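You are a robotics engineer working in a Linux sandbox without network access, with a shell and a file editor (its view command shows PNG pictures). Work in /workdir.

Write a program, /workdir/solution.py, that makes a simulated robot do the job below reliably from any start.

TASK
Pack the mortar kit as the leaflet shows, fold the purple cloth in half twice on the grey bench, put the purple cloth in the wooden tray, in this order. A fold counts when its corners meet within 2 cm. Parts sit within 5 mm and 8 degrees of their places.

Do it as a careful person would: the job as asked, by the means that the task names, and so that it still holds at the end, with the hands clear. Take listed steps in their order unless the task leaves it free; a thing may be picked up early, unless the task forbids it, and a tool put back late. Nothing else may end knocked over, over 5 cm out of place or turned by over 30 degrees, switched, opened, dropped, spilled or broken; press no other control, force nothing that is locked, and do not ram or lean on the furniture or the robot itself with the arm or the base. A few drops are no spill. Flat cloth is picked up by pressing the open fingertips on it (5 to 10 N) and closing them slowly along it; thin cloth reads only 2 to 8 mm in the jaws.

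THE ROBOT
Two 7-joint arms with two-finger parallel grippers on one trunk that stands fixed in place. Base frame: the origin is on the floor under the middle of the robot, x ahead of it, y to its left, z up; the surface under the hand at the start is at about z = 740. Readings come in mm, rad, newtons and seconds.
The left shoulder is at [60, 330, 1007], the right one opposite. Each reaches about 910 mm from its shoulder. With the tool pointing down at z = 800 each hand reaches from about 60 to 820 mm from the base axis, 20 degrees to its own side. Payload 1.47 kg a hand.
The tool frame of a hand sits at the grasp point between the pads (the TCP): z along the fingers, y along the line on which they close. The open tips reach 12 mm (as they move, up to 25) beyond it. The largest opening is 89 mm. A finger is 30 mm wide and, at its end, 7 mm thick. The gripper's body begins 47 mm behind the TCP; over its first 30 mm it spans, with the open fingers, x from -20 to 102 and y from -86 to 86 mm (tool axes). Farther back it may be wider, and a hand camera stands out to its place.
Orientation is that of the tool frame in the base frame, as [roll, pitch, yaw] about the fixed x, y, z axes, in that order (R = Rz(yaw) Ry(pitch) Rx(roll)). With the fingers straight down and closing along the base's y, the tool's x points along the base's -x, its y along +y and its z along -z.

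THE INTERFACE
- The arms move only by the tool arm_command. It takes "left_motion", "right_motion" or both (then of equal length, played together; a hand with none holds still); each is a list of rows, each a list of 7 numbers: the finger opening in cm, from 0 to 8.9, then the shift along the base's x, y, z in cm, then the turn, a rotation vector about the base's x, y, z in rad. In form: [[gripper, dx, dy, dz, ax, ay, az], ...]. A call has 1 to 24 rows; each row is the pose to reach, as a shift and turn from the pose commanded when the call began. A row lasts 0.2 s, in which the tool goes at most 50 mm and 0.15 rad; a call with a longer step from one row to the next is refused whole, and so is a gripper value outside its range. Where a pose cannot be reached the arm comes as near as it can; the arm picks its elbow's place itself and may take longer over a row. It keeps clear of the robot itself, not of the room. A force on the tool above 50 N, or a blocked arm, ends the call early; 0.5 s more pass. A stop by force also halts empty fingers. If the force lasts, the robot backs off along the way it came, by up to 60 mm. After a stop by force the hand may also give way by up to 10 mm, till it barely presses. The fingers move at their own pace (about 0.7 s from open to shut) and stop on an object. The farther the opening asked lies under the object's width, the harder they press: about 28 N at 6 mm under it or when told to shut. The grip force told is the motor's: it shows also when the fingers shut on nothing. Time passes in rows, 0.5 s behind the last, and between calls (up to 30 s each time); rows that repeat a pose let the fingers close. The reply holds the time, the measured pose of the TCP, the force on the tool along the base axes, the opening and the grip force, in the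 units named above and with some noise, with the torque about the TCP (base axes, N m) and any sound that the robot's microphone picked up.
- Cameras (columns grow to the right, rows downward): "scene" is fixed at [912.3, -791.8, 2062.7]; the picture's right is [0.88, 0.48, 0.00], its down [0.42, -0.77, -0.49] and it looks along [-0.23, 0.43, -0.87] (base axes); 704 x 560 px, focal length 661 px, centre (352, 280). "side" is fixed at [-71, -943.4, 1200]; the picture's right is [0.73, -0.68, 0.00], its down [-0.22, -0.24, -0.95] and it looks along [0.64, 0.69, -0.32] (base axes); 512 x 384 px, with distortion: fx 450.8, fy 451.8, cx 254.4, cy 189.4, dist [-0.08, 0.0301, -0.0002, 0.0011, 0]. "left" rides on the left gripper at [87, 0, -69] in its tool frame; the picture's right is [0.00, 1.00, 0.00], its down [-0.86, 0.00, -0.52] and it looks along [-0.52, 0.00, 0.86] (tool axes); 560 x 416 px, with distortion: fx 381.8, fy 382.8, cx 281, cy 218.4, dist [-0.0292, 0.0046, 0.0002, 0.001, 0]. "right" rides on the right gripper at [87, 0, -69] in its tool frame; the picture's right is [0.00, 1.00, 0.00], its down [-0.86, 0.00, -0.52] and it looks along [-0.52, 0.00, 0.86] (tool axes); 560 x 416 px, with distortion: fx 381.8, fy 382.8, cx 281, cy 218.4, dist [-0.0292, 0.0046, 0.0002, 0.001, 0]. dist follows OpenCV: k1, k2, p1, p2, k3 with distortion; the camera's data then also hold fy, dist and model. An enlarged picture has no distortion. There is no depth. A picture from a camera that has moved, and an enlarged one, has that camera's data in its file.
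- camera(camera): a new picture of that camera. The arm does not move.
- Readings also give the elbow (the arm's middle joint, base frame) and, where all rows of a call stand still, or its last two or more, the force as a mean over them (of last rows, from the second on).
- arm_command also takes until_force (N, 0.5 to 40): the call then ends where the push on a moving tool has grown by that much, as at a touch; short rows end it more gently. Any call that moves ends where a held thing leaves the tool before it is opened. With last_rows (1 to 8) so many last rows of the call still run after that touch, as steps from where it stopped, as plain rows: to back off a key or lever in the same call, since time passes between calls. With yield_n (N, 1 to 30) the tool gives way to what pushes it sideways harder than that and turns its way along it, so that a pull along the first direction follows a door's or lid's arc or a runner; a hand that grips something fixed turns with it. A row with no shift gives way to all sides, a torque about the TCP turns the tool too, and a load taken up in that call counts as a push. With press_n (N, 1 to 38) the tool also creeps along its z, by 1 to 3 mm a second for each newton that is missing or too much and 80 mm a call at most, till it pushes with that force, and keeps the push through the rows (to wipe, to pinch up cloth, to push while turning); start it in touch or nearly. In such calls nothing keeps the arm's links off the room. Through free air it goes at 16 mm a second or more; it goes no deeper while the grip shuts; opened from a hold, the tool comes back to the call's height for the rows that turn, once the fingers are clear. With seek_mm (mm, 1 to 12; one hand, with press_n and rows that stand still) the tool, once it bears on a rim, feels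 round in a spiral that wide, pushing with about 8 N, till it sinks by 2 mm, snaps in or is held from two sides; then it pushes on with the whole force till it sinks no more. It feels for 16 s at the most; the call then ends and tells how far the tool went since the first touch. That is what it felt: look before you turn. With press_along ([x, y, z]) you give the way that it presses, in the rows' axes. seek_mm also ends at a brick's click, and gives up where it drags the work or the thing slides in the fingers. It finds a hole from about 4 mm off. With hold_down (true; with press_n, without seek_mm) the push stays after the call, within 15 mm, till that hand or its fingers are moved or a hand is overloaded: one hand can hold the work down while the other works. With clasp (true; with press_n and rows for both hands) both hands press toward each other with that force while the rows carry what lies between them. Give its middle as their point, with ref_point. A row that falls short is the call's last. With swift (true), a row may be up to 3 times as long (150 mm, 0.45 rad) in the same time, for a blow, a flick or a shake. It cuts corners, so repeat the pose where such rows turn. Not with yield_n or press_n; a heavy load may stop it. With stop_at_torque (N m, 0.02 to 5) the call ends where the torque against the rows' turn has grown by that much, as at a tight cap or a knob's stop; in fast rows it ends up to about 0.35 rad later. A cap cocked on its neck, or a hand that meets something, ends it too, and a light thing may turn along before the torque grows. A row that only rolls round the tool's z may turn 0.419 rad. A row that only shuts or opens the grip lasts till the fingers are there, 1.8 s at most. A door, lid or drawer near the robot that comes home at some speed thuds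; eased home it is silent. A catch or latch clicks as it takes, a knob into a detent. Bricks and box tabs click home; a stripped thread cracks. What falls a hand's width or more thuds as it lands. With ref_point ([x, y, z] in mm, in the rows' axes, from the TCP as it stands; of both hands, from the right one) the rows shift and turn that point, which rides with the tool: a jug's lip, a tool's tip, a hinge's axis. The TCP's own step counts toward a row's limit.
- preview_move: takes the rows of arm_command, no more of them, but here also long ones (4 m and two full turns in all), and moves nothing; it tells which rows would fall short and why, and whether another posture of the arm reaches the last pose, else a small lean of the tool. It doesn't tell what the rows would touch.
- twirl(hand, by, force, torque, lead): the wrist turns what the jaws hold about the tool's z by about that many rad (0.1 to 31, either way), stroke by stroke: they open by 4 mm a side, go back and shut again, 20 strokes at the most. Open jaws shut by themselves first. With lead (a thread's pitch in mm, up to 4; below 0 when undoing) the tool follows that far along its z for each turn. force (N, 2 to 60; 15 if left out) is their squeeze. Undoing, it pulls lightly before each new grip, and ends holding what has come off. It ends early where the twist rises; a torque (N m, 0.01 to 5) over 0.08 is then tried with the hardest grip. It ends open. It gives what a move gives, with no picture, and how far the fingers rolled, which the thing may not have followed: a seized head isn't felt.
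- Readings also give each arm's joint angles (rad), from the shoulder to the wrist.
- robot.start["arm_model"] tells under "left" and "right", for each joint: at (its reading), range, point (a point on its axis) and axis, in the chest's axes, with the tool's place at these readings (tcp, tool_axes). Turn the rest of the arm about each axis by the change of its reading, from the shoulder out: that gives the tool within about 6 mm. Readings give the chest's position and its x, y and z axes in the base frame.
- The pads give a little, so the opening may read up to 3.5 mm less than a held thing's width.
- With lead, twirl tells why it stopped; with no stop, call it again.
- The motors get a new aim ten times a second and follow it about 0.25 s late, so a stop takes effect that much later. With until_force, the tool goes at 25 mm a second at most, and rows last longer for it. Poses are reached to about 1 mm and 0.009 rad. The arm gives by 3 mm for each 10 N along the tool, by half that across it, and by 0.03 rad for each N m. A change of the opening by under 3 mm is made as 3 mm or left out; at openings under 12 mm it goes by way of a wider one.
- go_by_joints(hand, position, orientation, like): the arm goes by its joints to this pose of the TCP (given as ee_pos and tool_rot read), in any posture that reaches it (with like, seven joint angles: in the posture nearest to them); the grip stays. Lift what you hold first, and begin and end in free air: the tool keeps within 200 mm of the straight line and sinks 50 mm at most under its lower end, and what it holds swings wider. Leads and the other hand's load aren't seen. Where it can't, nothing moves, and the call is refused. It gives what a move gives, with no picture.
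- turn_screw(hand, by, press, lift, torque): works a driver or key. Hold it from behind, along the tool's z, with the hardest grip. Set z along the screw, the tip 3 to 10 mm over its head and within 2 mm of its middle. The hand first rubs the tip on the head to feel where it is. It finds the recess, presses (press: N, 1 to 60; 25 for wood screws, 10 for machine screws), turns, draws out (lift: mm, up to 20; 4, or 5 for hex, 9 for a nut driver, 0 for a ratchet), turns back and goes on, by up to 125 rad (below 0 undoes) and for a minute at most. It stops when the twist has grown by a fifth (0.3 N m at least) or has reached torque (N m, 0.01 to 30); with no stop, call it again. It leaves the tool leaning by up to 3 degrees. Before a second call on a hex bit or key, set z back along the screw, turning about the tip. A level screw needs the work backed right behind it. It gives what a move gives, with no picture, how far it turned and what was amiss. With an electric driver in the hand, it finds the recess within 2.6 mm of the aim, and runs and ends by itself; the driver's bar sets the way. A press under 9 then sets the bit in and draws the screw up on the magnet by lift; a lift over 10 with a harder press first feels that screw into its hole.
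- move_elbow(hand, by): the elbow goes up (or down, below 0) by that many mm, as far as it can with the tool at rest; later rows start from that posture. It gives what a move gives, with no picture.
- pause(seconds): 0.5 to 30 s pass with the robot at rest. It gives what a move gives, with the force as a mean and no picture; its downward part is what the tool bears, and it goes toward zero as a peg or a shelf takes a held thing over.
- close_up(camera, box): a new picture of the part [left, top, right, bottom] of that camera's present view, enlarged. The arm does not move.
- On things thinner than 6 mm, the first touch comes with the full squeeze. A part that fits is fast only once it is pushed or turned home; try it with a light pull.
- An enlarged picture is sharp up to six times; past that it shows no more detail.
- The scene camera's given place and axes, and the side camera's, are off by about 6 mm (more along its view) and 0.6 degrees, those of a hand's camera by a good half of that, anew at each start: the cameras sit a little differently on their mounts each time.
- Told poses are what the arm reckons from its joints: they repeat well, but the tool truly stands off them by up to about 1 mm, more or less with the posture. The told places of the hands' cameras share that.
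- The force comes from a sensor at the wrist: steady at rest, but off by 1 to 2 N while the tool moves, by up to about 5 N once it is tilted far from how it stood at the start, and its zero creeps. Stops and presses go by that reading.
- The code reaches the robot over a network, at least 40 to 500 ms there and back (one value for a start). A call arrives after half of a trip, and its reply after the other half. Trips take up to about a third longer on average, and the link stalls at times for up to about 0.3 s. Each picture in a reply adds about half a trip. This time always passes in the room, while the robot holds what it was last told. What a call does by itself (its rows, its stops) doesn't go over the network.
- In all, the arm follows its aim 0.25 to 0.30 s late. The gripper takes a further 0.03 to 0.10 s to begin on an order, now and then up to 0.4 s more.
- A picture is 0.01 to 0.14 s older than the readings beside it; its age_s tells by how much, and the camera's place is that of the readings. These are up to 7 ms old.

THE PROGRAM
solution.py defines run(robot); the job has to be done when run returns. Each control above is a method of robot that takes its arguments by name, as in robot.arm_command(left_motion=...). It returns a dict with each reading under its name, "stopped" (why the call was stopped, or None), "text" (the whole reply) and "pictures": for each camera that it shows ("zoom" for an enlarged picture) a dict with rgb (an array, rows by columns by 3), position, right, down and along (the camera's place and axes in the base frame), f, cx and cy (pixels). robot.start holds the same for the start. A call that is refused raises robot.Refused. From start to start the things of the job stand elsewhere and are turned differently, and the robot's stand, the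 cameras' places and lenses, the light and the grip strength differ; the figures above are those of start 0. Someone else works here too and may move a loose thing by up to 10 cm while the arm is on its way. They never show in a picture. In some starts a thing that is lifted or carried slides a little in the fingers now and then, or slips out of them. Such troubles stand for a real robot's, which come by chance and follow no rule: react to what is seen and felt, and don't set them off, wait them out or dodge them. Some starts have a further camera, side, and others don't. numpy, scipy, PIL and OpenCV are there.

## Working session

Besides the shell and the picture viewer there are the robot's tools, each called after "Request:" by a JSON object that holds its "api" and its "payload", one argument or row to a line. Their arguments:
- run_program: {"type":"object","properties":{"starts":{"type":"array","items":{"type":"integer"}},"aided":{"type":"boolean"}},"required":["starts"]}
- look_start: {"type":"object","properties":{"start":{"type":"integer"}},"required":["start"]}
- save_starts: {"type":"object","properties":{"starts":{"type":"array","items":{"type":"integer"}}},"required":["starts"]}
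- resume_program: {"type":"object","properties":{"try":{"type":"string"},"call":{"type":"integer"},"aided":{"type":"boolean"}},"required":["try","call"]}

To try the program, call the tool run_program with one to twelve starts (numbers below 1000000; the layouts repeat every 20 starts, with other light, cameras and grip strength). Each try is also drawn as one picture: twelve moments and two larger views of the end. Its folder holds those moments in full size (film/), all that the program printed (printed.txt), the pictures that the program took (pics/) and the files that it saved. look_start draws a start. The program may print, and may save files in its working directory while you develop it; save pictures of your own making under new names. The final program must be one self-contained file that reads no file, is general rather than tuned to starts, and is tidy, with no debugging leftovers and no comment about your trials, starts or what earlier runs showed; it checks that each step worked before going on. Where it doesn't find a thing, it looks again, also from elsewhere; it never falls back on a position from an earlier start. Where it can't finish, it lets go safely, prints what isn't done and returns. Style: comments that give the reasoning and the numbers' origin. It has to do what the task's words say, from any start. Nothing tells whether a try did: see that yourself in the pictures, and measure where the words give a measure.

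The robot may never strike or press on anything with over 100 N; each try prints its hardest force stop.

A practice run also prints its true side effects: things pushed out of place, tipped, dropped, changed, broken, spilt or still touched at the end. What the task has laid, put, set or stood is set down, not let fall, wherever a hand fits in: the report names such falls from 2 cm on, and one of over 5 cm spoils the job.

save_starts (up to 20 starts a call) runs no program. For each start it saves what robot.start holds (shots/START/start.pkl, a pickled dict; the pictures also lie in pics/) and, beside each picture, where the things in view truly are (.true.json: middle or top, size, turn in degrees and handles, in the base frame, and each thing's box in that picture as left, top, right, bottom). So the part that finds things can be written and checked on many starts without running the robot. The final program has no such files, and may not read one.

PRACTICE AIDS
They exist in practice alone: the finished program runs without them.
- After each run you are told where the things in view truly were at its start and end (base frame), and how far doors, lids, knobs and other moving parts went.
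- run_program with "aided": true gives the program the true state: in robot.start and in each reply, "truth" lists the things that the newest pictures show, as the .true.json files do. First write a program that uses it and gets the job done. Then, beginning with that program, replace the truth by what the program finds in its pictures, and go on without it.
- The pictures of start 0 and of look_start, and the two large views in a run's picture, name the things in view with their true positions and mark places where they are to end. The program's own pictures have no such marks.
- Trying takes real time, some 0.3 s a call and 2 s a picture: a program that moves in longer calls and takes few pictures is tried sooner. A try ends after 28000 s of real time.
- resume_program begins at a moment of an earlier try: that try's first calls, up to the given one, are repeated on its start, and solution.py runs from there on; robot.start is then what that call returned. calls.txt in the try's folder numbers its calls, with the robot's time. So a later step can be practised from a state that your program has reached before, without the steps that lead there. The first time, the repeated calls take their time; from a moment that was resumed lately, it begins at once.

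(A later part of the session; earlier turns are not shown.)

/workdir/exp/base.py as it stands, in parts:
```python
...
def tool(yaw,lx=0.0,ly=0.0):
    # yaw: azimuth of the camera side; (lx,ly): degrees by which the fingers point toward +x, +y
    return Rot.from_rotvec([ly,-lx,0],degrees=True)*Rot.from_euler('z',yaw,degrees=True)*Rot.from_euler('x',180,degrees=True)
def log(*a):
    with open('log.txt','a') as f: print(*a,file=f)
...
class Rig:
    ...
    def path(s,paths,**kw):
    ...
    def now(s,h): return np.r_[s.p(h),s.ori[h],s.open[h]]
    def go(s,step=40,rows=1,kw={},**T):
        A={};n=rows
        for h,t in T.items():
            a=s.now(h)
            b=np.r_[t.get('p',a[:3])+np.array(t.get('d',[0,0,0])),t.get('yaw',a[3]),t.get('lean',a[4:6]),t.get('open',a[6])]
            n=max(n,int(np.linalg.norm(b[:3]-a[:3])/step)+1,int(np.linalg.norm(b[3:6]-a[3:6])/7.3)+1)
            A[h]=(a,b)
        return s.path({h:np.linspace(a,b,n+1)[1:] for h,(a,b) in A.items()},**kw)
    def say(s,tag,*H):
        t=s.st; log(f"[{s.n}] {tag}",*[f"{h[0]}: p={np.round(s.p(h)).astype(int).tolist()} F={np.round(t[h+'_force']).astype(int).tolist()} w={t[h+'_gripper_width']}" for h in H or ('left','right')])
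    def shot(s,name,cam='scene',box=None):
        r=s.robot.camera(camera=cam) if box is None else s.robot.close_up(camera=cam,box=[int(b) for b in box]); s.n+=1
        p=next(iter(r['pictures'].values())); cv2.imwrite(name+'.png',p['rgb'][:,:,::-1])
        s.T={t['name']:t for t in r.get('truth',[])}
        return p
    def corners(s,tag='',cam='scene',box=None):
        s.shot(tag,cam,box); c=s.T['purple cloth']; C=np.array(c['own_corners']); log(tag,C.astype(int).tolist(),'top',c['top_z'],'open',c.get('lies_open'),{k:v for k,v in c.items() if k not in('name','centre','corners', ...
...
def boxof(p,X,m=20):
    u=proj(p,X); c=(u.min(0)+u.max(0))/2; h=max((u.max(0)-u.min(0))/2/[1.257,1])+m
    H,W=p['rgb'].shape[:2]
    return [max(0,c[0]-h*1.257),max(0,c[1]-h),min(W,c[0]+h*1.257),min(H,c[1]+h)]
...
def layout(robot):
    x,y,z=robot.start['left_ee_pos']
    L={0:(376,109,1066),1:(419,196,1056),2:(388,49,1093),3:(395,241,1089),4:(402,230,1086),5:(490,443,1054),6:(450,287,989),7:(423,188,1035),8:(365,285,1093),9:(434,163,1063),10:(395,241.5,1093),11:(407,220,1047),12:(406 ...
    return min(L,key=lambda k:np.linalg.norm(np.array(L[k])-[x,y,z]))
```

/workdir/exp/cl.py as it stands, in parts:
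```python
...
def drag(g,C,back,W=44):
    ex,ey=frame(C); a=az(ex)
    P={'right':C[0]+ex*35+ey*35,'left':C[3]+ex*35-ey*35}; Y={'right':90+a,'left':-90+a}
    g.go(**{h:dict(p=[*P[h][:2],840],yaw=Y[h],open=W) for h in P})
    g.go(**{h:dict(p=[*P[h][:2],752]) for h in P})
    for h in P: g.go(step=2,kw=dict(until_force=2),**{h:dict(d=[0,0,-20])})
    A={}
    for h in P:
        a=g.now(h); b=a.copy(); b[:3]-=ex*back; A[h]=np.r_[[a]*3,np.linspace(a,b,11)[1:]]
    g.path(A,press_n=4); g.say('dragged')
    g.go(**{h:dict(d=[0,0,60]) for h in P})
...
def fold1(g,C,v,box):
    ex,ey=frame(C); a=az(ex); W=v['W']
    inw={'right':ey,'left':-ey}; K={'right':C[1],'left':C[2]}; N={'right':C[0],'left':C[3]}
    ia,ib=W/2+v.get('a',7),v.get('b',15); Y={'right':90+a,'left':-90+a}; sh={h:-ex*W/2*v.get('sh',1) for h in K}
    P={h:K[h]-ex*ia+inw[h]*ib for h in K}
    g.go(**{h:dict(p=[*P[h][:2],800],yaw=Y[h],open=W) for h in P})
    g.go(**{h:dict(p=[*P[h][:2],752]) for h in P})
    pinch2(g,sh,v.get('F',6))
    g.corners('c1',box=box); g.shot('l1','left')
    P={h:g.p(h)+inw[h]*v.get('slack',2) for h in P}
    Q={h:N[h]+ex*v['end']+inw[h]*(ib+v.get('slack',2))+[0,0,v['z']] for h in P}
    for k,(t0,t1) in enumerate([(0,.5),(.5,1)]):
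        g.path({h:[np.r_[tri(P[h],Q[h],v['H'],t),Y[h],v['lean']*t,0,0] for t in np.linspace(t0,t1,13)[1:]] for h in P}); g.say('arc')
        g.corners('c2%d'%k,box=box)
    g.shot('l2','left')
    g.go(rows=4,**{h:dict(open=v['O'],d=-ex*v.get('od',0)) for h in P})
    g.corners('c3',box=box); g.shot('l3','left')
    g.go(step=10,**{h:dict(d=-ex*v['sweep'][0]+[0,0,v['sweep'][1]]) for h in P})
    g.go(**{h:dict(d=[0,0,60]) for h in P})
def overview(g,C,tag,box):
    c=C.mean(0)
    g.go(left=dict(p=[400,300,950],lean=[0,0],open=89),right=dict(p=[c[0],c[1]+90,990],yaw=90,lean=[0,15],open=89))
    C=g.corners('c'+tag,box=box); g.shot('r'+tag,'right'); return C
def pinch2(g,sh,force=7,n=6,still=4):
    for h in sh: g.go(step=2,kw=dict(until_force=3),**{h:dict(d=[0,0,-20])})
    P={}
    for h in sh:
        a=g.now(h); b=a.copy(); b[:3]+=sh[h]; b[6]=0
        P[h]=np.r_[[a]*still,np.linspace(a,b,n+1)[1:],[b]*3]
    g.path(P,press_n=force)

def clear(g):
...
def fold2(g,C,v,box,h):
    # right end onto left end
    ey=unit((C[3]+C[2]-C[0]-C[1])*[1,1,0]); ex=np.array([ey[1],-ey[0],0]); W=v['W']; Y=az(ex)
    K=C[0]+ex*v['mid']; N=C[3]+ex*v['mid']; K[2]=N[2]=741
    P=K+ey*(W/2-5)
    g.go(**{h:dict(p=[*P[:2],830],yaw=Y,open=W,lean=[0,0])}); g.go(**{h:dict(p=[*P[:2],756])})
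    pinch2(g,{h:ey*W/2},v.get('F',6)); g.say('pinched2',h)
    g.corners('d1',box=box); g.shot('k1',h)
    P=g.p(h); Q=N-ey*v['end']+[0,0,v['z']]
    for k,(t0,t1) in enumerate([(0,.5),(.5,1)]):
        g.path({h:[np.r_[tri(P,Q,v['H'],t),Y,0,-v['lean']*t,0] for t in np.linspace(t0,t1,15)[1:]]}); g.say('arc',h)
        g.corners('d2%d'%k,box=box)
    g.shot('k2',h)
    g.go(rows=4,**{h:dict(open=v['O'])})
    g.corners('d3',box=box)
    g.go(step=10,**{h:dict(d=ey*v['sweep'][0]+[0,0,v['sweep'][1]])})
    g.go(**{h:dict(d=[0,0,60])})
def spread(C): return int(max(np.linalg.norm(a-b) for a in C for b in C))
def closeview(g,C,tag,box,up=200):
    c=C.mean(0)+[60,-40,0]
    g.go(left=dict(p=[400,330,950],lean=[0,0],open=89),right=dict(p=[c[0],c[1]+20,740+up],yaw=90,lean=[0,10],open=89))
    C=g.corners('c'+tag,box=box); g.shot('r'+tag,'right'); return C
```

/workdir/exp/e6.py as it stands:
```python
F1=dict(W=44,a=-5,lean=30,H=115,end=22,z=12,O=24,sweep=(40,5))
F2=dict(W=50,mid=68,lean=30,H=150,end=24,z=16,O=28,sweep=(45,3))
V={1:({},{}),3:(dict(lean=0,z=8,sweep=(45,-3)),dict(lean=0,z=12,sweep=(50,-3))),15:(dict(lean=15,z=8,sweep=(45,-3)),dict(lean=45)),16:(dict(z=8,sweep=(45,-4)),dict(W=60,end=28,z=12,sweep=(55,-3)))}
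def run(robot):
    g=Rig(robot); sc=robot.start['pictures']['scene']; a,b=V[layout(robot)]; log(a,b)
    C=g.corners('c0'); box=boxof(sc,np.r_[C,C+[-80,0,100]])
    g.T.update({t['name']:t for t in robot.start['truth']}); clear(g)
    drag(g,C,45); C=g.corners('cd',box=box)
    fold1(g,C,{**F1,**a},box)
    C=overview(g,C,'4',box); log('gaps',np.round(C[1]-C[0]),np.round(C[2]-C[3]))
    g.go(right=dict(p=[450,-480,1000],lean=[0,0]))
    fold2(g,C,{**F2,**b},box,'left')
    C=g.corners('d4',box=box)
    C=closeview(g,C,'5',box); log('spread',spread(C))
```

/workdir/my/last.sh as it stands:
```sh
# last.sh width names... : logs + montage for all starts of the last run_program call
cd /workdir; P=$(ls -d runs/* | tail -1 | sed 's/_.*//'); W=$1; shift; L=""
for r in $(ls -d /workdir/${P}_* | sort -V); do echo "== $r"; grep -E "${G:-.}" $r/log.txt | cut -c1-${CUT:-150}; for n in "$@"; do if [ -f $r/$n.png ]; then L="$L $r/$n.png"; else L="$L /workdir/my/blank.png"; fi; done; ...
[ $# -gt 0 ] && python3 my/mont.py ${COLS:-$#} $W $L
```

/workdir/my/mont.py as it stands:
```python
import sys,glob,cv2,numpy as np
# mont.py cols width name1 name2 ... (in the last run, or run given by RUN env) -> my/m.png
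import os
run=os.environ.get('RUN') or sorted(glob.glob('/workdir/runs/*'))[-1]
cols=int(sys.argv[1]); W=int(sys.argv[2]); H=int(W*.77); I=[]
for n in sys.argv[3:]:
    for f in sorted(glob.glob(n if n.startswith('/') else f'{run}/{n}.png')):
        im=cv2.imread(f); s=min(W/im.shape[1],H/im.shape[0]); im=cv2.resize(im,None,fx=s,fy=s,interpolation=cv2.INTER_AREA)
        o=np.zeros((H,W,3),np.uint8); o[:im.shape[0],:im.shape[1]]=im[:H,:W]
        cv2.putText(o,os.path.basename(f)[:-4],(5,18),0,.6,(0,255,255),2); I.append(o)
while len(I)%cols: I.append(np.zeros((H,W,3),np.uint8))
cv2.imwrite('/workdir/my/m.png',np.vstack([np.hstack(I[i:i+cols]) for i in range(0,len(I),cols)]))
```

View /workdir/my/m.png

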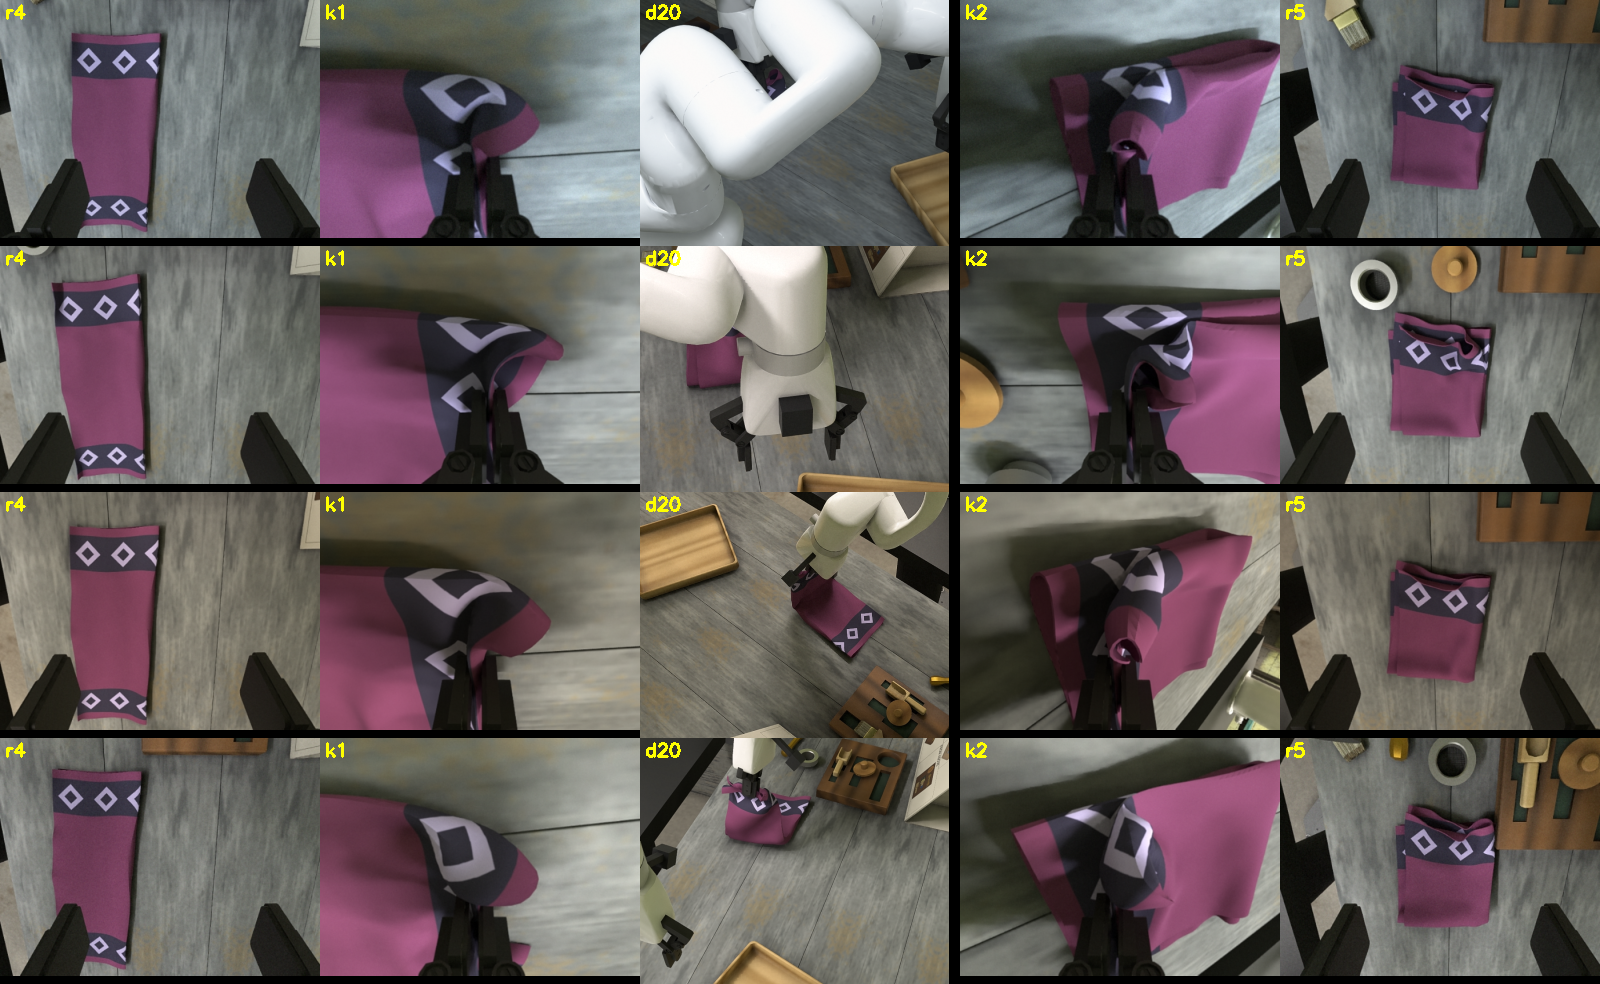

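```bash
cd /workdir
sed -n 38,48p runs/009_start1/calls.txt
cat > exp/e7.py <<'E'
def run(robot):
    g=Rig(robot); box=[200,250,520,500]
    C=g.corners('c0',box=box); ex=np.array([1.,0,0]); ey=np.array([0,1.,0])
    h='left'
    g.go(right=dict(p=[450,-480,1000],lean=[0,0]))
    for k,(F,dx,slide) in enumerate([(5,22,0),(12,22,0),(25,22,0),(8,35,32),(20,35,32)]):
        P=C[3]+ex*dx-ey*13
        g.go(left=dict(p=[*P[:2],790],yaw=-90,open=0,lean=[0,0])); g.go(left=dict(p=[*P[:2],750]))
        g.go(step=2,kw=dict(until_force=2),left=dict(d=[0,0,-20]))
        a=g.now(h); b=a.copy(); b[:3]-=ex*slide
        g.path({h:np.r_[[a]*8,np.linspace(a,b,8)]},press_n=F); g.say('press',h)
        g.go(left=dict(d=[0,-20,60]))
        C=g.corners('i%d'%k,cam='left')
E
cat exp/base.py exp/cl.py exp/e7.py > solution.py
```

```text
38 77.8 s arm_command
39 78.1 s close_up
40 78.6 s camera
41 80.7 s arm_command
42 82.4 s arm_command
43 85.0 s arm_command
44 85.4 s close_up
45 85.9 s camera
46 89.5 s arm_command
47 93.2 s arm_command
48 94.5 s arm_command
```

Request:
{"api": "resume_program", "payload": {
  "try": "009_start1",
  "call": 43,
  "aided": true
}}

```text
start 1: the program ran to its end; ended at 143 s after 32 calls; force stops 0; side effects: none; picture: runs/010_start1/film.png
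truly, at the start (base frame, mm): brass mortar middle [526.0, 528.0, 762.0], turned -14.0 degrees; cup sieve middle [450.0, 276.0, 754.0], turned 8.0 degrees; knobbed cover middle [378.0, 105.0, 754.0], turned 73.0 degrees; brass pestle middle [371.0, 436.0, 751.0], turned -60.0 degrees; small brush middle [315.0, 214.0, 747.0], turned 116.0 degrees; powder scoop middle [346.0, -62.0, 748.0], turned -166.0 degrees; purple cloth middle [565.0, -69.0, 741.0], its own corners [[407.0, -245.0, 741.0], [689.0, -263.0, 741.0], [717.0, 100.0, 741.0], [434.0, 117.0, 741.0]], 100% lying open; grey bench top [620.0, -50.0, 740.0], turned -90.0 degrees; wipe tray top [612.0, -449.0, 745.0], turned -116.0 degrees; wooden tray middle [612.0, -449.0, 755.0], turned -116.0 degrees; kit board middle [587.0, 278.0, 754.0], turned -90.0 degrees
truly, at the end (base frame, mm): brass mortar middle [526.0, 528.0, 762.0], turned -14.0 degrees; cup sieve middle [450.0, 276.0, 754.0], turned 8.0 degrees; knobbed cover middle [586.0, 278.0, 780.0], turned 75.0 degrees; brass pestle middle [371.0, 436.0, 751.0], turned -60.0 degrees; small brush middle [315.0, 214.0, 747.0], turned 116.0 degrees; powder scoop middle [527.0, 278.0, 776.0], turned 91.0 degrees; purple cloth middle [410.0, -59.0, 743.0], its own corners [[372.0, -253.0, 741.0], [371.0, -246.0, 758.0], [317.0, 107.0, 753.0], [328.0, 107.0, 741.0]], 53% lying open; grey bench top [620.0, -50.0, 740.0], turned -90.0 degrees; wipe tray top [612.0, -449.0, 745.0], turned -116.0 degrees; kit board middle [587.0, 278.0, 754.0], turned -90.0 degrees; wooden tray middle [612.0, -449.0, 755.0], turned -116.0 degrees
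```

```bash
bash /workdir/my/last.sh 380 i0 i2 i3 i4
```

```text
== /workdir/runs/010_start1
c0 [[360, -243, 741], [360, -237, 758], [381, 119, 756], [388, 119, 741]] top 759.0 open 0.54 {}
[6] press l: p=[411, 106, 742] F=[-1, 0, 5] w=0.0
i0 [[360, -243, 741], [360, -237, 758], [380, 119, 754], [389, 119, 741]] top 759.0 open 0.54 {}
[12] press l: p=[413, 105, 742] F=[-3, 1, 13] w=0.0
i1 [[360, -243, 741], [360, -237, 758], [381, 119, 754], [389, 118, 741]] top 759.0 open 0.54 {}
[18] press l: p=[414, 104, 742] F=[-5, 3, 26] w=0.0
i2 [[360, -243, 741], [360, -237, 758], [380, 118, 752], [391, 118, 741]] top 759.0 open 0.54 {}
[24] press l: p=[397, 103, 742] F=[2, 0, 8] w=0.0
i3 [[364, -247, 741], [365, -241, 758], [348, 113, 753], [359, 113, 741]] top 759.0 open 0.53 {}
[30] press l: p=[370, 96, 741] F=[5, 0, 20] w=0.0
i4 [[372, -253, 741], [371, -246, 758], [317, 107, 753], [328, 107, 741]] top 759.0 open 0.53 {}
```

View /workdir/my/m.png

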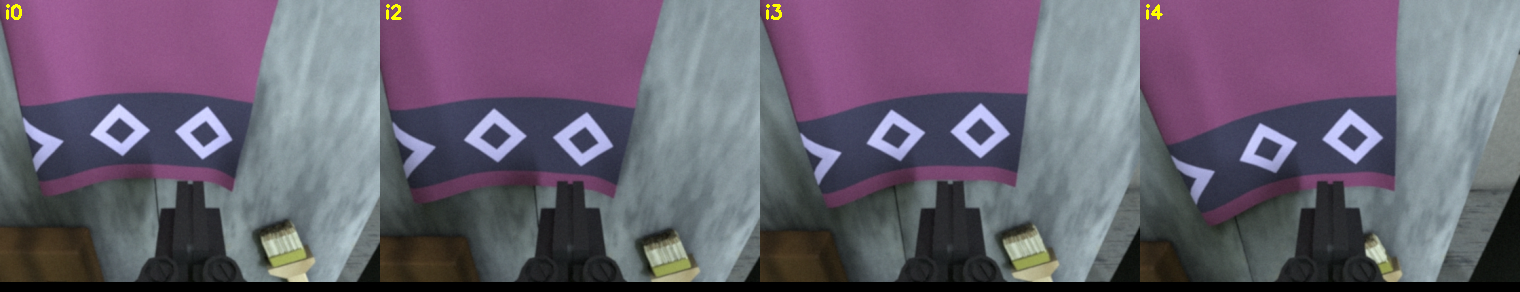

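```bash
cd /workdir
python3 - <<'E'
s=open('exp/cl.py').read()
s=s.replace("""        P[h]=np.r_[[a]*still,np.linspace(a,b,n+1)[1:],[b]*3]
""","""        P[h]=np.r_[[a]*still,np.linspace(a,b,max(n,int(a[6]/7))+1)[1:],[b]*3]
        P[h][:,2]+=tipd(P[h][:,6])-tipd(a[6])
""").replace("def pinch2(","def tipd(w): return np.interp(w,[0,11,20,30,45,60,75,89],[24.3,25,25.2,25,23.6,21.4,17,12.2])\ndef pinch2(")
s=s.replace("g.go(**{h:dict(p=[*P[h][:2],752]) for h in P})\n    pinch2","g.go(**{h:dict(p=[*P[h][:2],724+tipd(W)]) for h in P})\n    pinch2")
s=s.replace("g.go(**{h:dict(p=[*P[:2],756])})","g.go(**{h:dict(p=[*P[:2],728+tipd(W)])})")
s=s.replace("K[2]=N[2]=741","K[2]=N[2]=741; N=N+ex*v.get('dx',0)")
s=s.replace("g.corners('c1',box=box); g.shot('l1','left')","g.shot('l1','left')").replace("g.corners('c2%d'%k,box=box)","pass").replace("g.corners('d2%d'%k,box=box)","pass")
s=s.replace("g.corners('c3',box=box); g.shot('l3','left')","g.corners('l3','left')").replace("g.corners('d1',box=box); g.shot('k1',h)","g.corners('k1',h)").replace("g.corners('d3',box=box)","g.corners('k3',h)")
s+='''
def rel(C):
    return np.round(C[:3]-C[3]).astype(int).tolist()
def F1(W,b,**k): return dict(dict(W=W,b=b,a=-5,lean=25,H=115-(W-44)*.5,end=W-22,z=10,O=24,sweep=(W-4,0)),**k)
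def F2(W,mid,**k): return dict(dict(W=W,mid=mid,dx=-8,lean=30,H=150-(W-50)*.5,end=W-14,z=16,O=28,sweep=(W+5,3)),**k)
'''
open('exp/cl.py','w').write(s)
E
cat > exp/e8.py <<'E'
V={1:(F1(44,15),F2(76,68)),3:(F1(76,15),F2(50,68)),15:(F1(76,15),F2(76,68)),16:(F1(44,40),F2(50,85)),
   5:(F1(60,30),F2(64,80)),8:(F1(76,35),F2(76,85)),19:(F1(86,20),F2(86,68)),10:(F1(60,50),F2(44,95))}
def run(robot):
    g=Rig(robot); sc=robot.start['pictures']['scene']; a,b=V[layout(robot)]; log({k:a[k] for k in('W','b')},{k:b[k] for k in ('W','mid')})
    g.T={t['name']:t for t in robot.start['truth']}; C=np.array(g.T['purple cloth']['own_corners']); box=boxof(sc,np.r_[C,C+[-80,0,100]])
    clear(g)
    drag(g,C,45); C=g.corners('cd','left')
    fold1(g,C,a,box)
    C=overview(g,C,'4',box); log('gaps',np.round(C[1]-C[0]),np.round(C[2]-C[3]))
    g.go(right=dict(p=[450,-480,1000],lean=[0,0]))
    fold2(g,C,b,box,'left')
    C=closeview(g,C,'5',box); log('spread',spread(C),rel(C))
E
cat exp/base.py exp/cl.py exp/e8.py > solution.py
```

```text
(no output)
```

Request:
{"api": "run_program", "payload": {
  "starts": [1,3,15,16,5,8,19,10],
  "aided": true
}}

```text
start 1: the program ran to its end; ended at 116 s after 56 calls; force stops 0; side effects: none; picture: runs/011_start1/film.png
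truly, at the start (base frame, mm): brass mortar middle [526.0, 528.0, 762.0], turned -14.0 degrees; cup sieve middle [450.0, 276.0, 754.0], turned 8.0 degrees; knobbed cover middle [378.0, 105.0, 754.0], turned 73.0 degrees; brass pestle middle [371.0, 436.0, 751.0], turned -60.0 degrees; small brush middle [315.0, 214.0, 747.0], turned 116.0 degrees; powder scoop middle [346.0, -62.0, 748.0], turned -166.0 degrees; purple cloth middle [565.0, -69.0, 741.0], its own corners [[407.0, -245.0, 741.0], [689.0, -263.0, 741.0], [717.0, 100.0, 741.0], [434.0, 117.0, 741.0]], 100% lying open; grey bench top [620.0, -50.0, 740.0], turned -90.0 degrees; wipe tray top [612.0, -449.0, 745.0], turned -116.0 degrees; wooden tray middle [612.0, -449.0, 755.0], turned -116.0 degrees; kit board middle [587.0, 278.0, 754.0], turned -90.0 degrees
truly, at the end (base frame, mm): brass mortar middle [526.0, 528.0, 762.0], turned -14.0 degrees; cup sieve middle [450.0, 276.0, 754.0], turned 8.0 degrees; knobbed cover middle [586.0, 278.0, 780.0], turned 74.0 degrees; brass pestle middle [371.0, 436.0, 751.0], turned -60.0 degrees; small brush middle [315.0, 214.0, 747.0], turned 116.0 degrees; powder scoop middle [531.0, 278.0, 776.0], turned 92.0 degrees; purple cloth middle [441.0, 29.0, 746.0], its own corners [[381.0, 42.0, 763.0], [371.0, 69.0, 769.0], [376.0, 118.0, 747.0], [389.0, 118.0, 741.0]], 26% lying open; grey bench top [620.0, -50.0, 740.0], turned -90.0 degrees; wipe tray top [612.0, -449.0, 745.0], turned -116.0 degrees; kit board middle [587.0, 278.0, 754.0], turned -90.0 degrees

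start 3: the program ran to its end; ended at 94 s after 47 calls; force stops 0; side effects: none; picture: runs/011_start3/film.png
truly, at the start (base frame, mm): brass mortar middle [375.0, 322.0, 762.0], turned 92.0 degrees; cup sieve middle [344.0, 179.0, 754.0], turned 82.0 degrees; knobbed cover middle [440.0, 198.0, 754.0], turned 95.0 degrees; brass pestle middle [414.0, 492.0, 751.0], turned 23.0 degrees; small brush middle [299.0, 288.0, 747.0], turned -96.0 degrees; powder scoop middle [352.0, -54.0, 748.0], turned 166.0 degrees; purple cloth middle [565.0, -69.0, 741.0], its own corners [[406.0, -246.0, 741.0], [689.0, -263.0, 741.0], [717.0, 99.0, 741.0], [434.0, 117.0, 741.0]], 100% lying open; grey bench top [620.0, -50.0, 740.0], turned -90.0 degrees; wipe tray top [592.0, -436.0, 745.0], turned -105.0 degrees; kit board middle [587.0, 278.0, 754.0], turned -90.0 degrees
truly, at the end (base frame, mm): brass mortar middle [375.0, 322.0, 762.0], turned 92.0 degrees; cup sieve middle [344.0, 179.0, 754.0], turned 82.0 degrees; knobbed cover middle [440.0, 198.0, 754.0], turned 95.0 degrees; brass pestle middle [414.0, 492.0, 751.0], turned 23.0 degrees; small brush middle [299.0, 288.0, 747.0], turned -96.0 degrees; powder scoop middle [532.0, 278.0, 776.0], turned 90.0 degrees; purple cloth middle [450.0, 16.0, 751.0], its own corners [[364.0, 24.0, 741.0], [429.0, 93.0, 743.0], [488.0, 108.0, 746.0], [399.0, 110.0, 741.0]], 28% lying open; grey bench top [620.0, -50.0, 740.0], turned -90.0 degrees; wipe tray top [592.0, -436.0, 745.0], turned -105.0 degrees; kit board middle [587.0, 278.0, 754.0], turned -90.0 degrees; wooden tray middle [592.0, -436.0, 755.0], turned -105.0 degrees; kit leaflet middle [813.0, 338.0, 873.0], turned -90.0 degrees

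start 15: the program ran to its end; ended at 117 s after 63 calls; force stops 0; side effects: none; picture: runs/011_start15/film.png
truly, at the start (base frame, mm): brass mortar middle [337.0, 468.0, 762.0], turned -6.0 degrees; cup sieve middle [515.0, 455.0, 754.0], turned 116.0 degrees; knobbed cover middle [415.0, 151.0, 754.0], turned 178.0 degrees; brass pestle middle [416.0, 332.0, 751.0], turned 128.0 degrees; small brush middle [305.0, 149.0, 747.0], turned 94.0 degrees; powder scoop middle [379.0, 33.0, 748.0], turned 115.0 degrees; purple cloth middle [564.0, -79.0, 741.0], its own corners [[403.0, -253.0, 741.0], [685.0, -274.0, 741.0], [718.0, 87.0, 741.0], [436.0, 108.0, 741.0]], 100% lying open; grey bench top [620.0, -50.0, 740.0], turned -90.0 degrees; wipe tray top [545.0, -454.0, 745.0], turned -119.0 degrees; kit board middle [587.0, 278.0, 754.0], turned -90.0 degrees; wooden tray middle [545.0, -454.0, 755.0], turned -119.0 degrees
truly, at the end (base frame, mm): brass mortar middle [337.0, 468.0, 762.0], turned -6.0 degrees; cup sieve middle [515.0, 455.0, 754.0], turned 116.0 degrees; knobbed cover middle [579.0, 278.0, 777.0], turned 179.0 degrees; brass pestle middle [416.0, 332.0, 751.0], turned 128.0 degrees; small brush middle [641.0, 276.0, 775.0], turned 89.0 degrees; powder scoop middle [529.0, 276.0, 776.0], turned 89.0 degrees; purple cloth middle [446.0, 11.0, 750.0], its own corners [[427.0, -71.0, 742.0], [486.0, 90.0, 757.0], [480.0, 108.0, 745.0], [390.0, 114.0, 741.0]], 28% lying open; grey bench top [620.0, -50.0, 740.0], turned -90.0 degrees; wipe tray top [545.0, -454.0, 745.0], turned -119.0 degrees; kit board middle [587.0, 277.0, 754.0], turned -90.0 degrees; wooden tray middle [545.0, -454.0, 755.0], turned -119.0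 degrees

start 16: the program ran to its end; ended at 109 s after 56 calls; force stops 0; side effects: none; picture: runs/011_start16/film.png
truly, at the start (base frame, mm): brass mortar middle [458.0, 472.0, 762.0], turned -68.0 degrees; cup sieve middle [437.0, 280.0, 754.0], turned 90.0 degrees; knobbed cover middle [346.0, 174.0, 754.0], turned 167.0 degrees; brass pestle middle [378.0, 336.0, 751.0], turned 83.0 degrees; small brush middle [292.0, 335.0, 747.0], turned 119.0 degrees; powder scoop middle [369.0, 0.0, 748.0], turned -2.0 degrees; purple cloth middle [578.0, -48.0, 741.0], its own corners [[411.0, -216.0, 741.0], [692.0, -248.0, 741.0], [738.0, 113.0, 741.0], [457.0, 144.0, 741.0]], 100% lying open; grey bench top [620.0, -50.0, 740.0], turned -90.0 degrees; wipe tray top [618.0, -420.0, 745.0], turned -105.0 degrees; kit board middle [587.0, 278.0, 754.0], turned -90.0 degrees; kit leaflet middle [803.0, 382.0, 873.0], turned -86.0 degrees; wooden tray middle [618.0, -420.0, 755.0], turned -105.0 degrees
truly, at the end (base frame, mm): brass mortar middle [458.0, 472.0, 762.0], turned -68.0 degrees; cup sieve middle [437.0, 280.0, 754.0], turned 90.0 degrees; knobbed cover middle [590.0, 283.0, 780.0], turned 157.0 degrees; brass pestle middle [378.0, 336.0, 751.0], turned 83.0 degrees; small brush middle [292.0, 335.0, 747.0], turned 119.0 degrees; powder scoop middle [534.0, 283.0, 776.0], turned -92.0 degrees; purple cloth middle [459.0, 43.0, 748.0], its own corners [[509.0, -35.0, 769.0], [402.0, 145.0, 745.0], [396.0, 143.0, 742.0], [407.0, 143.0, 741.0]], 27% lying open; grey bench top [620.0, -50.0, 740.0], turned -90.0 degrees; wipe tray top [618.0, -420.0, 745.0], turned -105.0 degrees; kit board middle [591.0, 284.0, 754.0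], turned -92.0 degrees; kit leaflet middle [803.0, 382.0, 873.0], turned -86.0 degrees

start 5: the program crashed; ended at 3 s after 2 calls; force stops 0; side effects: none; picture: runs/011_start5/film.png
truly, at the start (base frame, mm): brass mortar middle [502.0, 554.0, 762.0], turned 138.0 degrees; cup sieve middle [370.0, 390.0, 754.0], turned 82.0 degrees; knobbed cover middle [381.0, 518.0, 754.0], turned -54.0 degrees; brass pestle middle [275.0, 330.0, 751.0], turned -92.0 degrees; small brush middle [412.0, 248.0, 747.0], turned -106.0 degrees; powder scoop middle [337.0, 135.0, 748.0], turned 90.0 degrees; purple cloth middle [591.0, 18.0, 741.0], its own corners [[435.0, -160.0, 741.0], [718.0, -174.0, 741.0], [741.0, 189.0, 741.0], [458.0, 202.0, 741.0]], 100% lying open; grey bench top [620.0, 0.0, 740.0], turned -90.0 degrees; wipe tray top [550.0, -375.0, 745.0], turned -71.0 degrees; kit board middle [587.0, 328.0, 754.0], turned -90.0 degrees; kit leaflet middle [804.0, 410.0, 873.0], turned -85.0 degrees; wooden tray middle [550.0, -375.0, 755.0], turned -71.0 degrees
truly, at the end (base frame, mm): brass mortar middle [502.0, 554.0, 762.0], turned 138.0 degrees; cup sieve middle [370.0, 390.0, 754.0], turned 82.0 degrees; knobbed cover middle [381.0, 518.0, 754.0], turned -54.0 degrees; brass pestle middle [275.0, 330.0, 751.0], turned -92.0 degrees; small brush middle [412.0, 248.0, 747.0], turned -106.0 degrees; powder scoop middle [337.0, 135.0, 748.0], turned 90.0 degrees; purple cloth middle [591.0, 18.0, 741.0], its own corners [[435.0, -160.0, 741.0], [718.0, -174.0, 741.0], [741.0, 189.0, 741.0], [458.0, 202.0, 741.0]], 100% lying open; grey bench top [620.0, 0.0, 740.0], turned -90.0 degrees; wipe tray top [550.0, -375.0, 745.0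], turned -71.0 degrees; kit board middle [587.0, 328.0, 754.0], turned -90.0 degrees; kit leaflet middle [804.0, 410.0, 873.0], turned -85.0 degrees; wooden tray middle [550.0, -375.0, 755.0], turned -71.0 degrees
Traceback (most recent call last):
  File "solution.py", line 176, in run
    clear(g)
    ~~~~~^^^
  File "solution.py", line 142, in clear
    g.go(step=48,left=dict(p=[c[0],c[1],830],yaw=y,open=70)); g.go(left=dict(p=[c[0],c[1],742])); g.go(rows=4,left=dict(open=0))
                                                              ~~~~^^^^^^^^^^^^^^^^^^^^^^^^^^^^^^
  File "solution.py", line 52, in go
    return s.path({h:np.linspace(a,b,n+1)[1:] for h,(a,b) in A.items()},**kw)
           ~~~~~~^^^^^^^^^^^^^^^^^^^^^^^^^^^^^^^^^^^^^^^^^^^^^^^^^^^^^^^^^^^^
  File "solution.py", line 39, in path
    s.st=s.robot.arm_command(**a,**kw); s.n+=1
         ~~~~~~~~~~~~~~~~~~~^^^^^^^^^^
Refused: row 1 steps farther than a row can; nothing moved

start 8: the program ran to its end; ended at 114 s after 63 calls; force stops 0; side effects: none; picture: runs/011_start8/film.png
truly, at the start (base frame, mm): brass mortar middle [469.0, 489.0, 762.0], turned 50.0 degrees; cup sieve middle [410.0, 322.0, 754.0], turned 80.0 degrees; knobbed cover middle [425.0, 239.0, 754.0], turned 88.0 degrees; brass pestle middle [389.0, 463.0, 751.0], turned -92.0 degrees; small brush middle [337.0, 242.0, 747.0], turned 85.0 degrees; powder scoop middle [335.0, 117.0, 748.0], turned -145.0 degrees; purple cloth middle [578.0, -1.0, 741.0], its own corners [[412.0, -170.0, 741.0], [693.0, -200.0, 741.0], [738.0, 160.0, 741.0], [456.0, 191.0, 741.0]], 100% lying open; grey bench top [620.0, 0.0, 740.0], turned -90.0 degrees; wipe tray top [612.0, -380.0, 745.0], turned -97.0 degrees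; kit board middle [587.0, 328.0, 754.0], turned -90.0 degrees
truly, at the end (base frame, mm): brass mortar middle [469.0, 489.0, 762.0], turned 50.0 degrees; cup sieve middle [410.0, 322.0, 754.0], turned 80.0 degrees; knobbed cover middle [585.0, 336.0, 777.0], turned 85.0 degrees; brass pestle middle [389.0, 463.0, 751.0], turned -92.0 degrees; small brush middle [646.0, 332.0, 775.0], turned 88.0 degrees; powder scoop middle [537.0, 336.0, 776.0], turned -92.0 degrees; purple cloth middle [466.0, 95.0, 747.0], its own corners [[396.0, 152.0, 764.0], [444.0, 172.0, 742.0], [503.0, 188.0, 746.0], [415.0, 197.0, 741.0]], 27% lying open; grey bench top [620.0, 0.0, 740.0], turned -90.0 degrees; wipe tray top [612.0, -380.0, 745.0], turned -97.0 degrees; kit board middle [591.0, 334.0, 754.0], turned -92.0 degrees; wooden tray middle [612.0, -380.0, 755.0], turned -97.0 degrees

start 19: the program ran to its end; ended at 128 s after 64 calls; force stops 0; side effects: none; picture: runs/011_start19/film.png
truly, at the start (base frame, mm): brass mortar middle [446.0, 418.0, 762.0], turned 20.0 degrees; cup sieve middle [393.0, 317.0, 754.0], turned 90.0 degrees; knobbed cover middle [434.0, 240.0, 754.0], turned 85.0 degrees; brass pestle middle [363.0, 476.0, 751.0], turned -90.0 degrees; small brush middle [313.0, 196.0, 747.0], turned -64.0 degrees; powder scoop middle [342.0, -1.0, 748.0], turned -173.0 degrees; purple cloth middle [567.0, -1.0, 741.0], its own corners [[399.0, -168.0, 741.0], [680.0, -201.0, 741.0], [728.0, 159.0, 741.0], [446.0, 191.0, 741.0]], 100% lying open; grey bench top [620.0, 0.0, 740.0], turned -90.0 degrees; wipe tray top [531.0, -381.0, 745.0], turned -115.0 degrees; kit board middle [587.0, 328.0, 754.0], turned -90.0 degrees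; wooden tray middle [531.0, -381.0, 755.0], turned -115.0 degrees
truly, at the end (base frame, mm): brass mortar middle [446.0, 418.0, 762.0], turned 20.0 degrees; cup sieve middle [393.0, 317.0, 754.0], turned 90.0 degrees; knobbed cover middle [580.0, 327.0, 777.0], turned 79.0 degrees; brass pestle middle [363.0, 476.0, 751.0], turned -90.0 degrees; small brush middle [642.0, 327.0, 775.0], turned -90.0 degrees; powder scoop middle [532.0, 327.0, 776.0], turned 90.0 degrees; purple cloth middle [439.0, 179.0, 747.0], its own corners [[375.0, 226.0, 742.0], [446.0, 198.0, 759.0], [447.0, 276.0, 751.0], [415.0, 287.0, 741.0]], 24% lying open; grey bench top [620.0, 0.0, 740.0], turned -90.0 degrees; wipe tray top [531.0, -381.0, 745.0], turned -115.0 degrees; kit board middle [587.0, 328.0, 754.0], turned -90.0 degrees; wooden tray middle [531.0, -381.0, 755.0], turned -115.0 degrees

start 10: the program ran to its end; ended at 94 s after 47 calls; force stops 0; side effects: none; picture: runs/011_start10/film.png
truly, at the start (base frame, mm): brass mortar middle [491.0, 503.0, 762.0], turned 29.0 degrees; cup sieve middle [357.0, 312.0, 754.0], turned -93.0 degrees; knobbed cover middle [399.0, 228.0, 754.0], turned 104.0 degrees; brass pestle middle [344.0, 501.0, 751.0], turned -179.0 degrees; small brush middle [277.0, 216.0, 747.0], turned -86.0 degrees; powder scoop middle [311.0, 83.0, 748.0], turned 82.0 degrees; purple cloth middle [524.0, -45.0, 741.0], its own corners [[366.0, -222.0, 741.0], [649.0, -238.0, 741.0], [675.0, 124.0, 741.0], [393.0, 140.0, 741.0]], 100% lying open; grey bench top [570.0, -50.0, 740.0], turned -90.0 degrees; wipe tray top [448.0, -408.0, 745.0], turned -102.0 degrees; kit board middle [537.0, 278.0, 754.0], turned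 -90.0 degrees; wooden tray middle [448.0, -408.0, 755.0], turned -102.0 degrees
truly, at the end (base frame, mm): brass mortar middle [491.0, 503.0, 762.0], turned 29.0 degrees; cup sieve middle [357.0, 312.0, 754.0], turned -93.0 degrees; knobbed cover middle [399.0, 228.0, 754.0], turned 104.0 degrees; brass pestle middle [344.0, 501.0, 751.0], turned -179.0 degrees; small brush middle [277.0, 216.0, 747.0], turned -86.0 degrees; powder scoop middle [487.0, 291.0, 776.0], turned 85.0 degrees; purple cloth middle [413.0, 57.0, 747.0], its own corners [[366.0, 161.0, 741.0], [417.0, 151.0, 741.0], [345.0, 136.0, 746.0], [357.0, 138.0, 741.0]], 25% lying open; grey bench top [570.0, -50.0, 740.0], turned -90.0 degrees; wipe tray top [448.0, -408.0, 745.0], turned -102.0 degrees; kit board middle [543.0, 289.0, 754.0], turned -95.0 degrees; wooden tray middle [448.0, -408.0, 755.0], turned -102.0 degrees; kit leaflet middle [803.0, 294.0, 873.0], turned -95.0 degrees
```

```bash
G='^(\{|gaps|spread|STOP)' COLS=4 bash /workdir/my/last.sh 380 r4 r5
```

```text
== /workdir/runs/011_start1
{'W': 44, 'b': 15} {'W': 76, 'mid': 68}
gaps [-1.  6. 16.] [-9. -1. 14.]
spread 79 [[-8, -76, 22], [-18, -49, 28], [-13, 0, 6]]
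== /workdir/runs/011_start3
{'W': 76, 'b': 15} {'W': 50, 'mid': 68}
gaps [42. 13.  3.] [75. -5.  5.]
spread 149 [[-35, -86, 0], [30, -17, 2], [89, -2, 5]]
== /workdir/runs/011_start5
{'W': 60, 'b': 30} {'W': 64, 'mid': 80}
== /workdir/runs/011_start8
{'W': 76, 'b': 35} {'W': 76, 'mid': 85}
gaps [48.  5.  5.] [ 80. -10.   7.]
spread 114 [[-19, -45, 23], [29, -25, 1], [88, -9, 5]]
== /workdir/runs/011_start10
{'W': 60, 'b': 50} {'W': 44, 'mid': 95}
gaps [57.  4.  4.] [-7. -2. 14.]
spread 73 [[9, 23, 0], [60, 13, 0], [-12, -2, 5]]
== /workdir/runs/011_start15
{'W': 76, 'b': 15} {'W': 76, 'mid': 68}
gaps [81.  7.  3.] [80. -7.  6.]
spread 188 [[37, -185, 1], [96, -24, 16], [90, -6, 4]]
== /workdir/runs/011_start16
{'W': 44, 'b': 40} {'W': 50, 'mid': 85}
gaps [ 1.  5. 16.] [-7. -1. 13.]
spread 212 [[102, -178, 28], [-5, 2, 4], [-11, 0, 1]]
== /workdir/runs/011_start19
{'W': 86, 'b': 20} {'W': 86, 'mid': 68}
gaps [71. 10.  4.] [ 20. -13.  17.]
spread 95 [[-40, -61, 1], [31, -89, 18], [32, -11, 10]]
```

View /workdir/my/m.png

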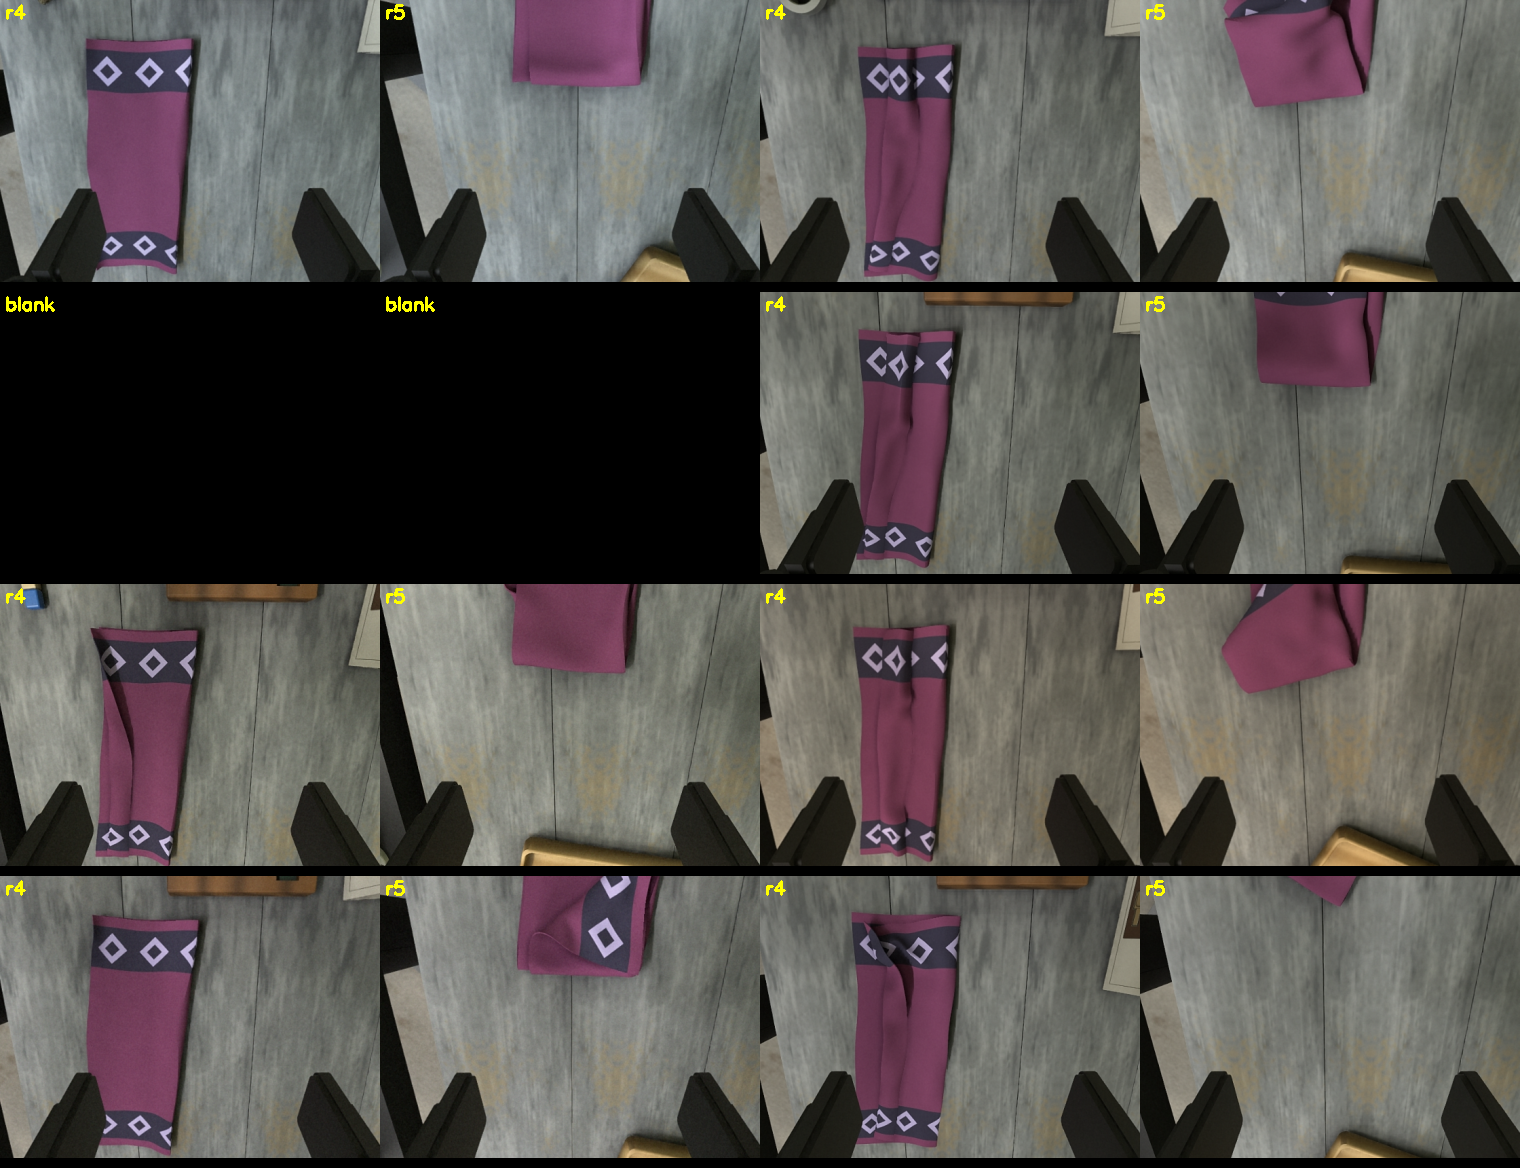

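```bash
cd /workdir
tail -8 runs/009_start1/calls.txt
cat > exp/e9.py <<'E'
def sideviews(g,C,tag):
    c=C.mean(0); c[2]=750
    g.go(right=dict(p=[450,-450,1000],lean=[0,0]))
    for k,(yaw,ln,tg) in enumerate([(90,[0,-42],c+[40,0,0]),(-180,[35,0],c+[0,-25,0])]):
        R=tool(yaw,*ln); cam=tg-R.apply([-.517,0,.856])*(230 if k==0 else 170)
        p=cam+R.apply([-87,0,94])
        g.go(left=dict(p=[p[0],p[1],900],yaw=yaw,lean=ln,open=89)); g.go(left=dict(p=p))
        w=150
        g.shot(tag+str(k),'left',[281-w,218-w*.74,281+w,218+w*.74])
        g.go(left=dict(d=[0,0,80]))
def run(robot):
    g=Rig(robot)
    C=g.corners('c0','right'); sideviews(g,C,'s')
E
cat exp/base.py exp/cl.py exp/e9.py > solution.py
```

```text
58 118.0 s arm_command
59 118.3 s close_up
60 120.4 s arm_command
61 121.6 s arm_command
62 121.9 s close_up
63 126.0 s arm_command
64 126.3 s close_up
65 126.8 s camera
```

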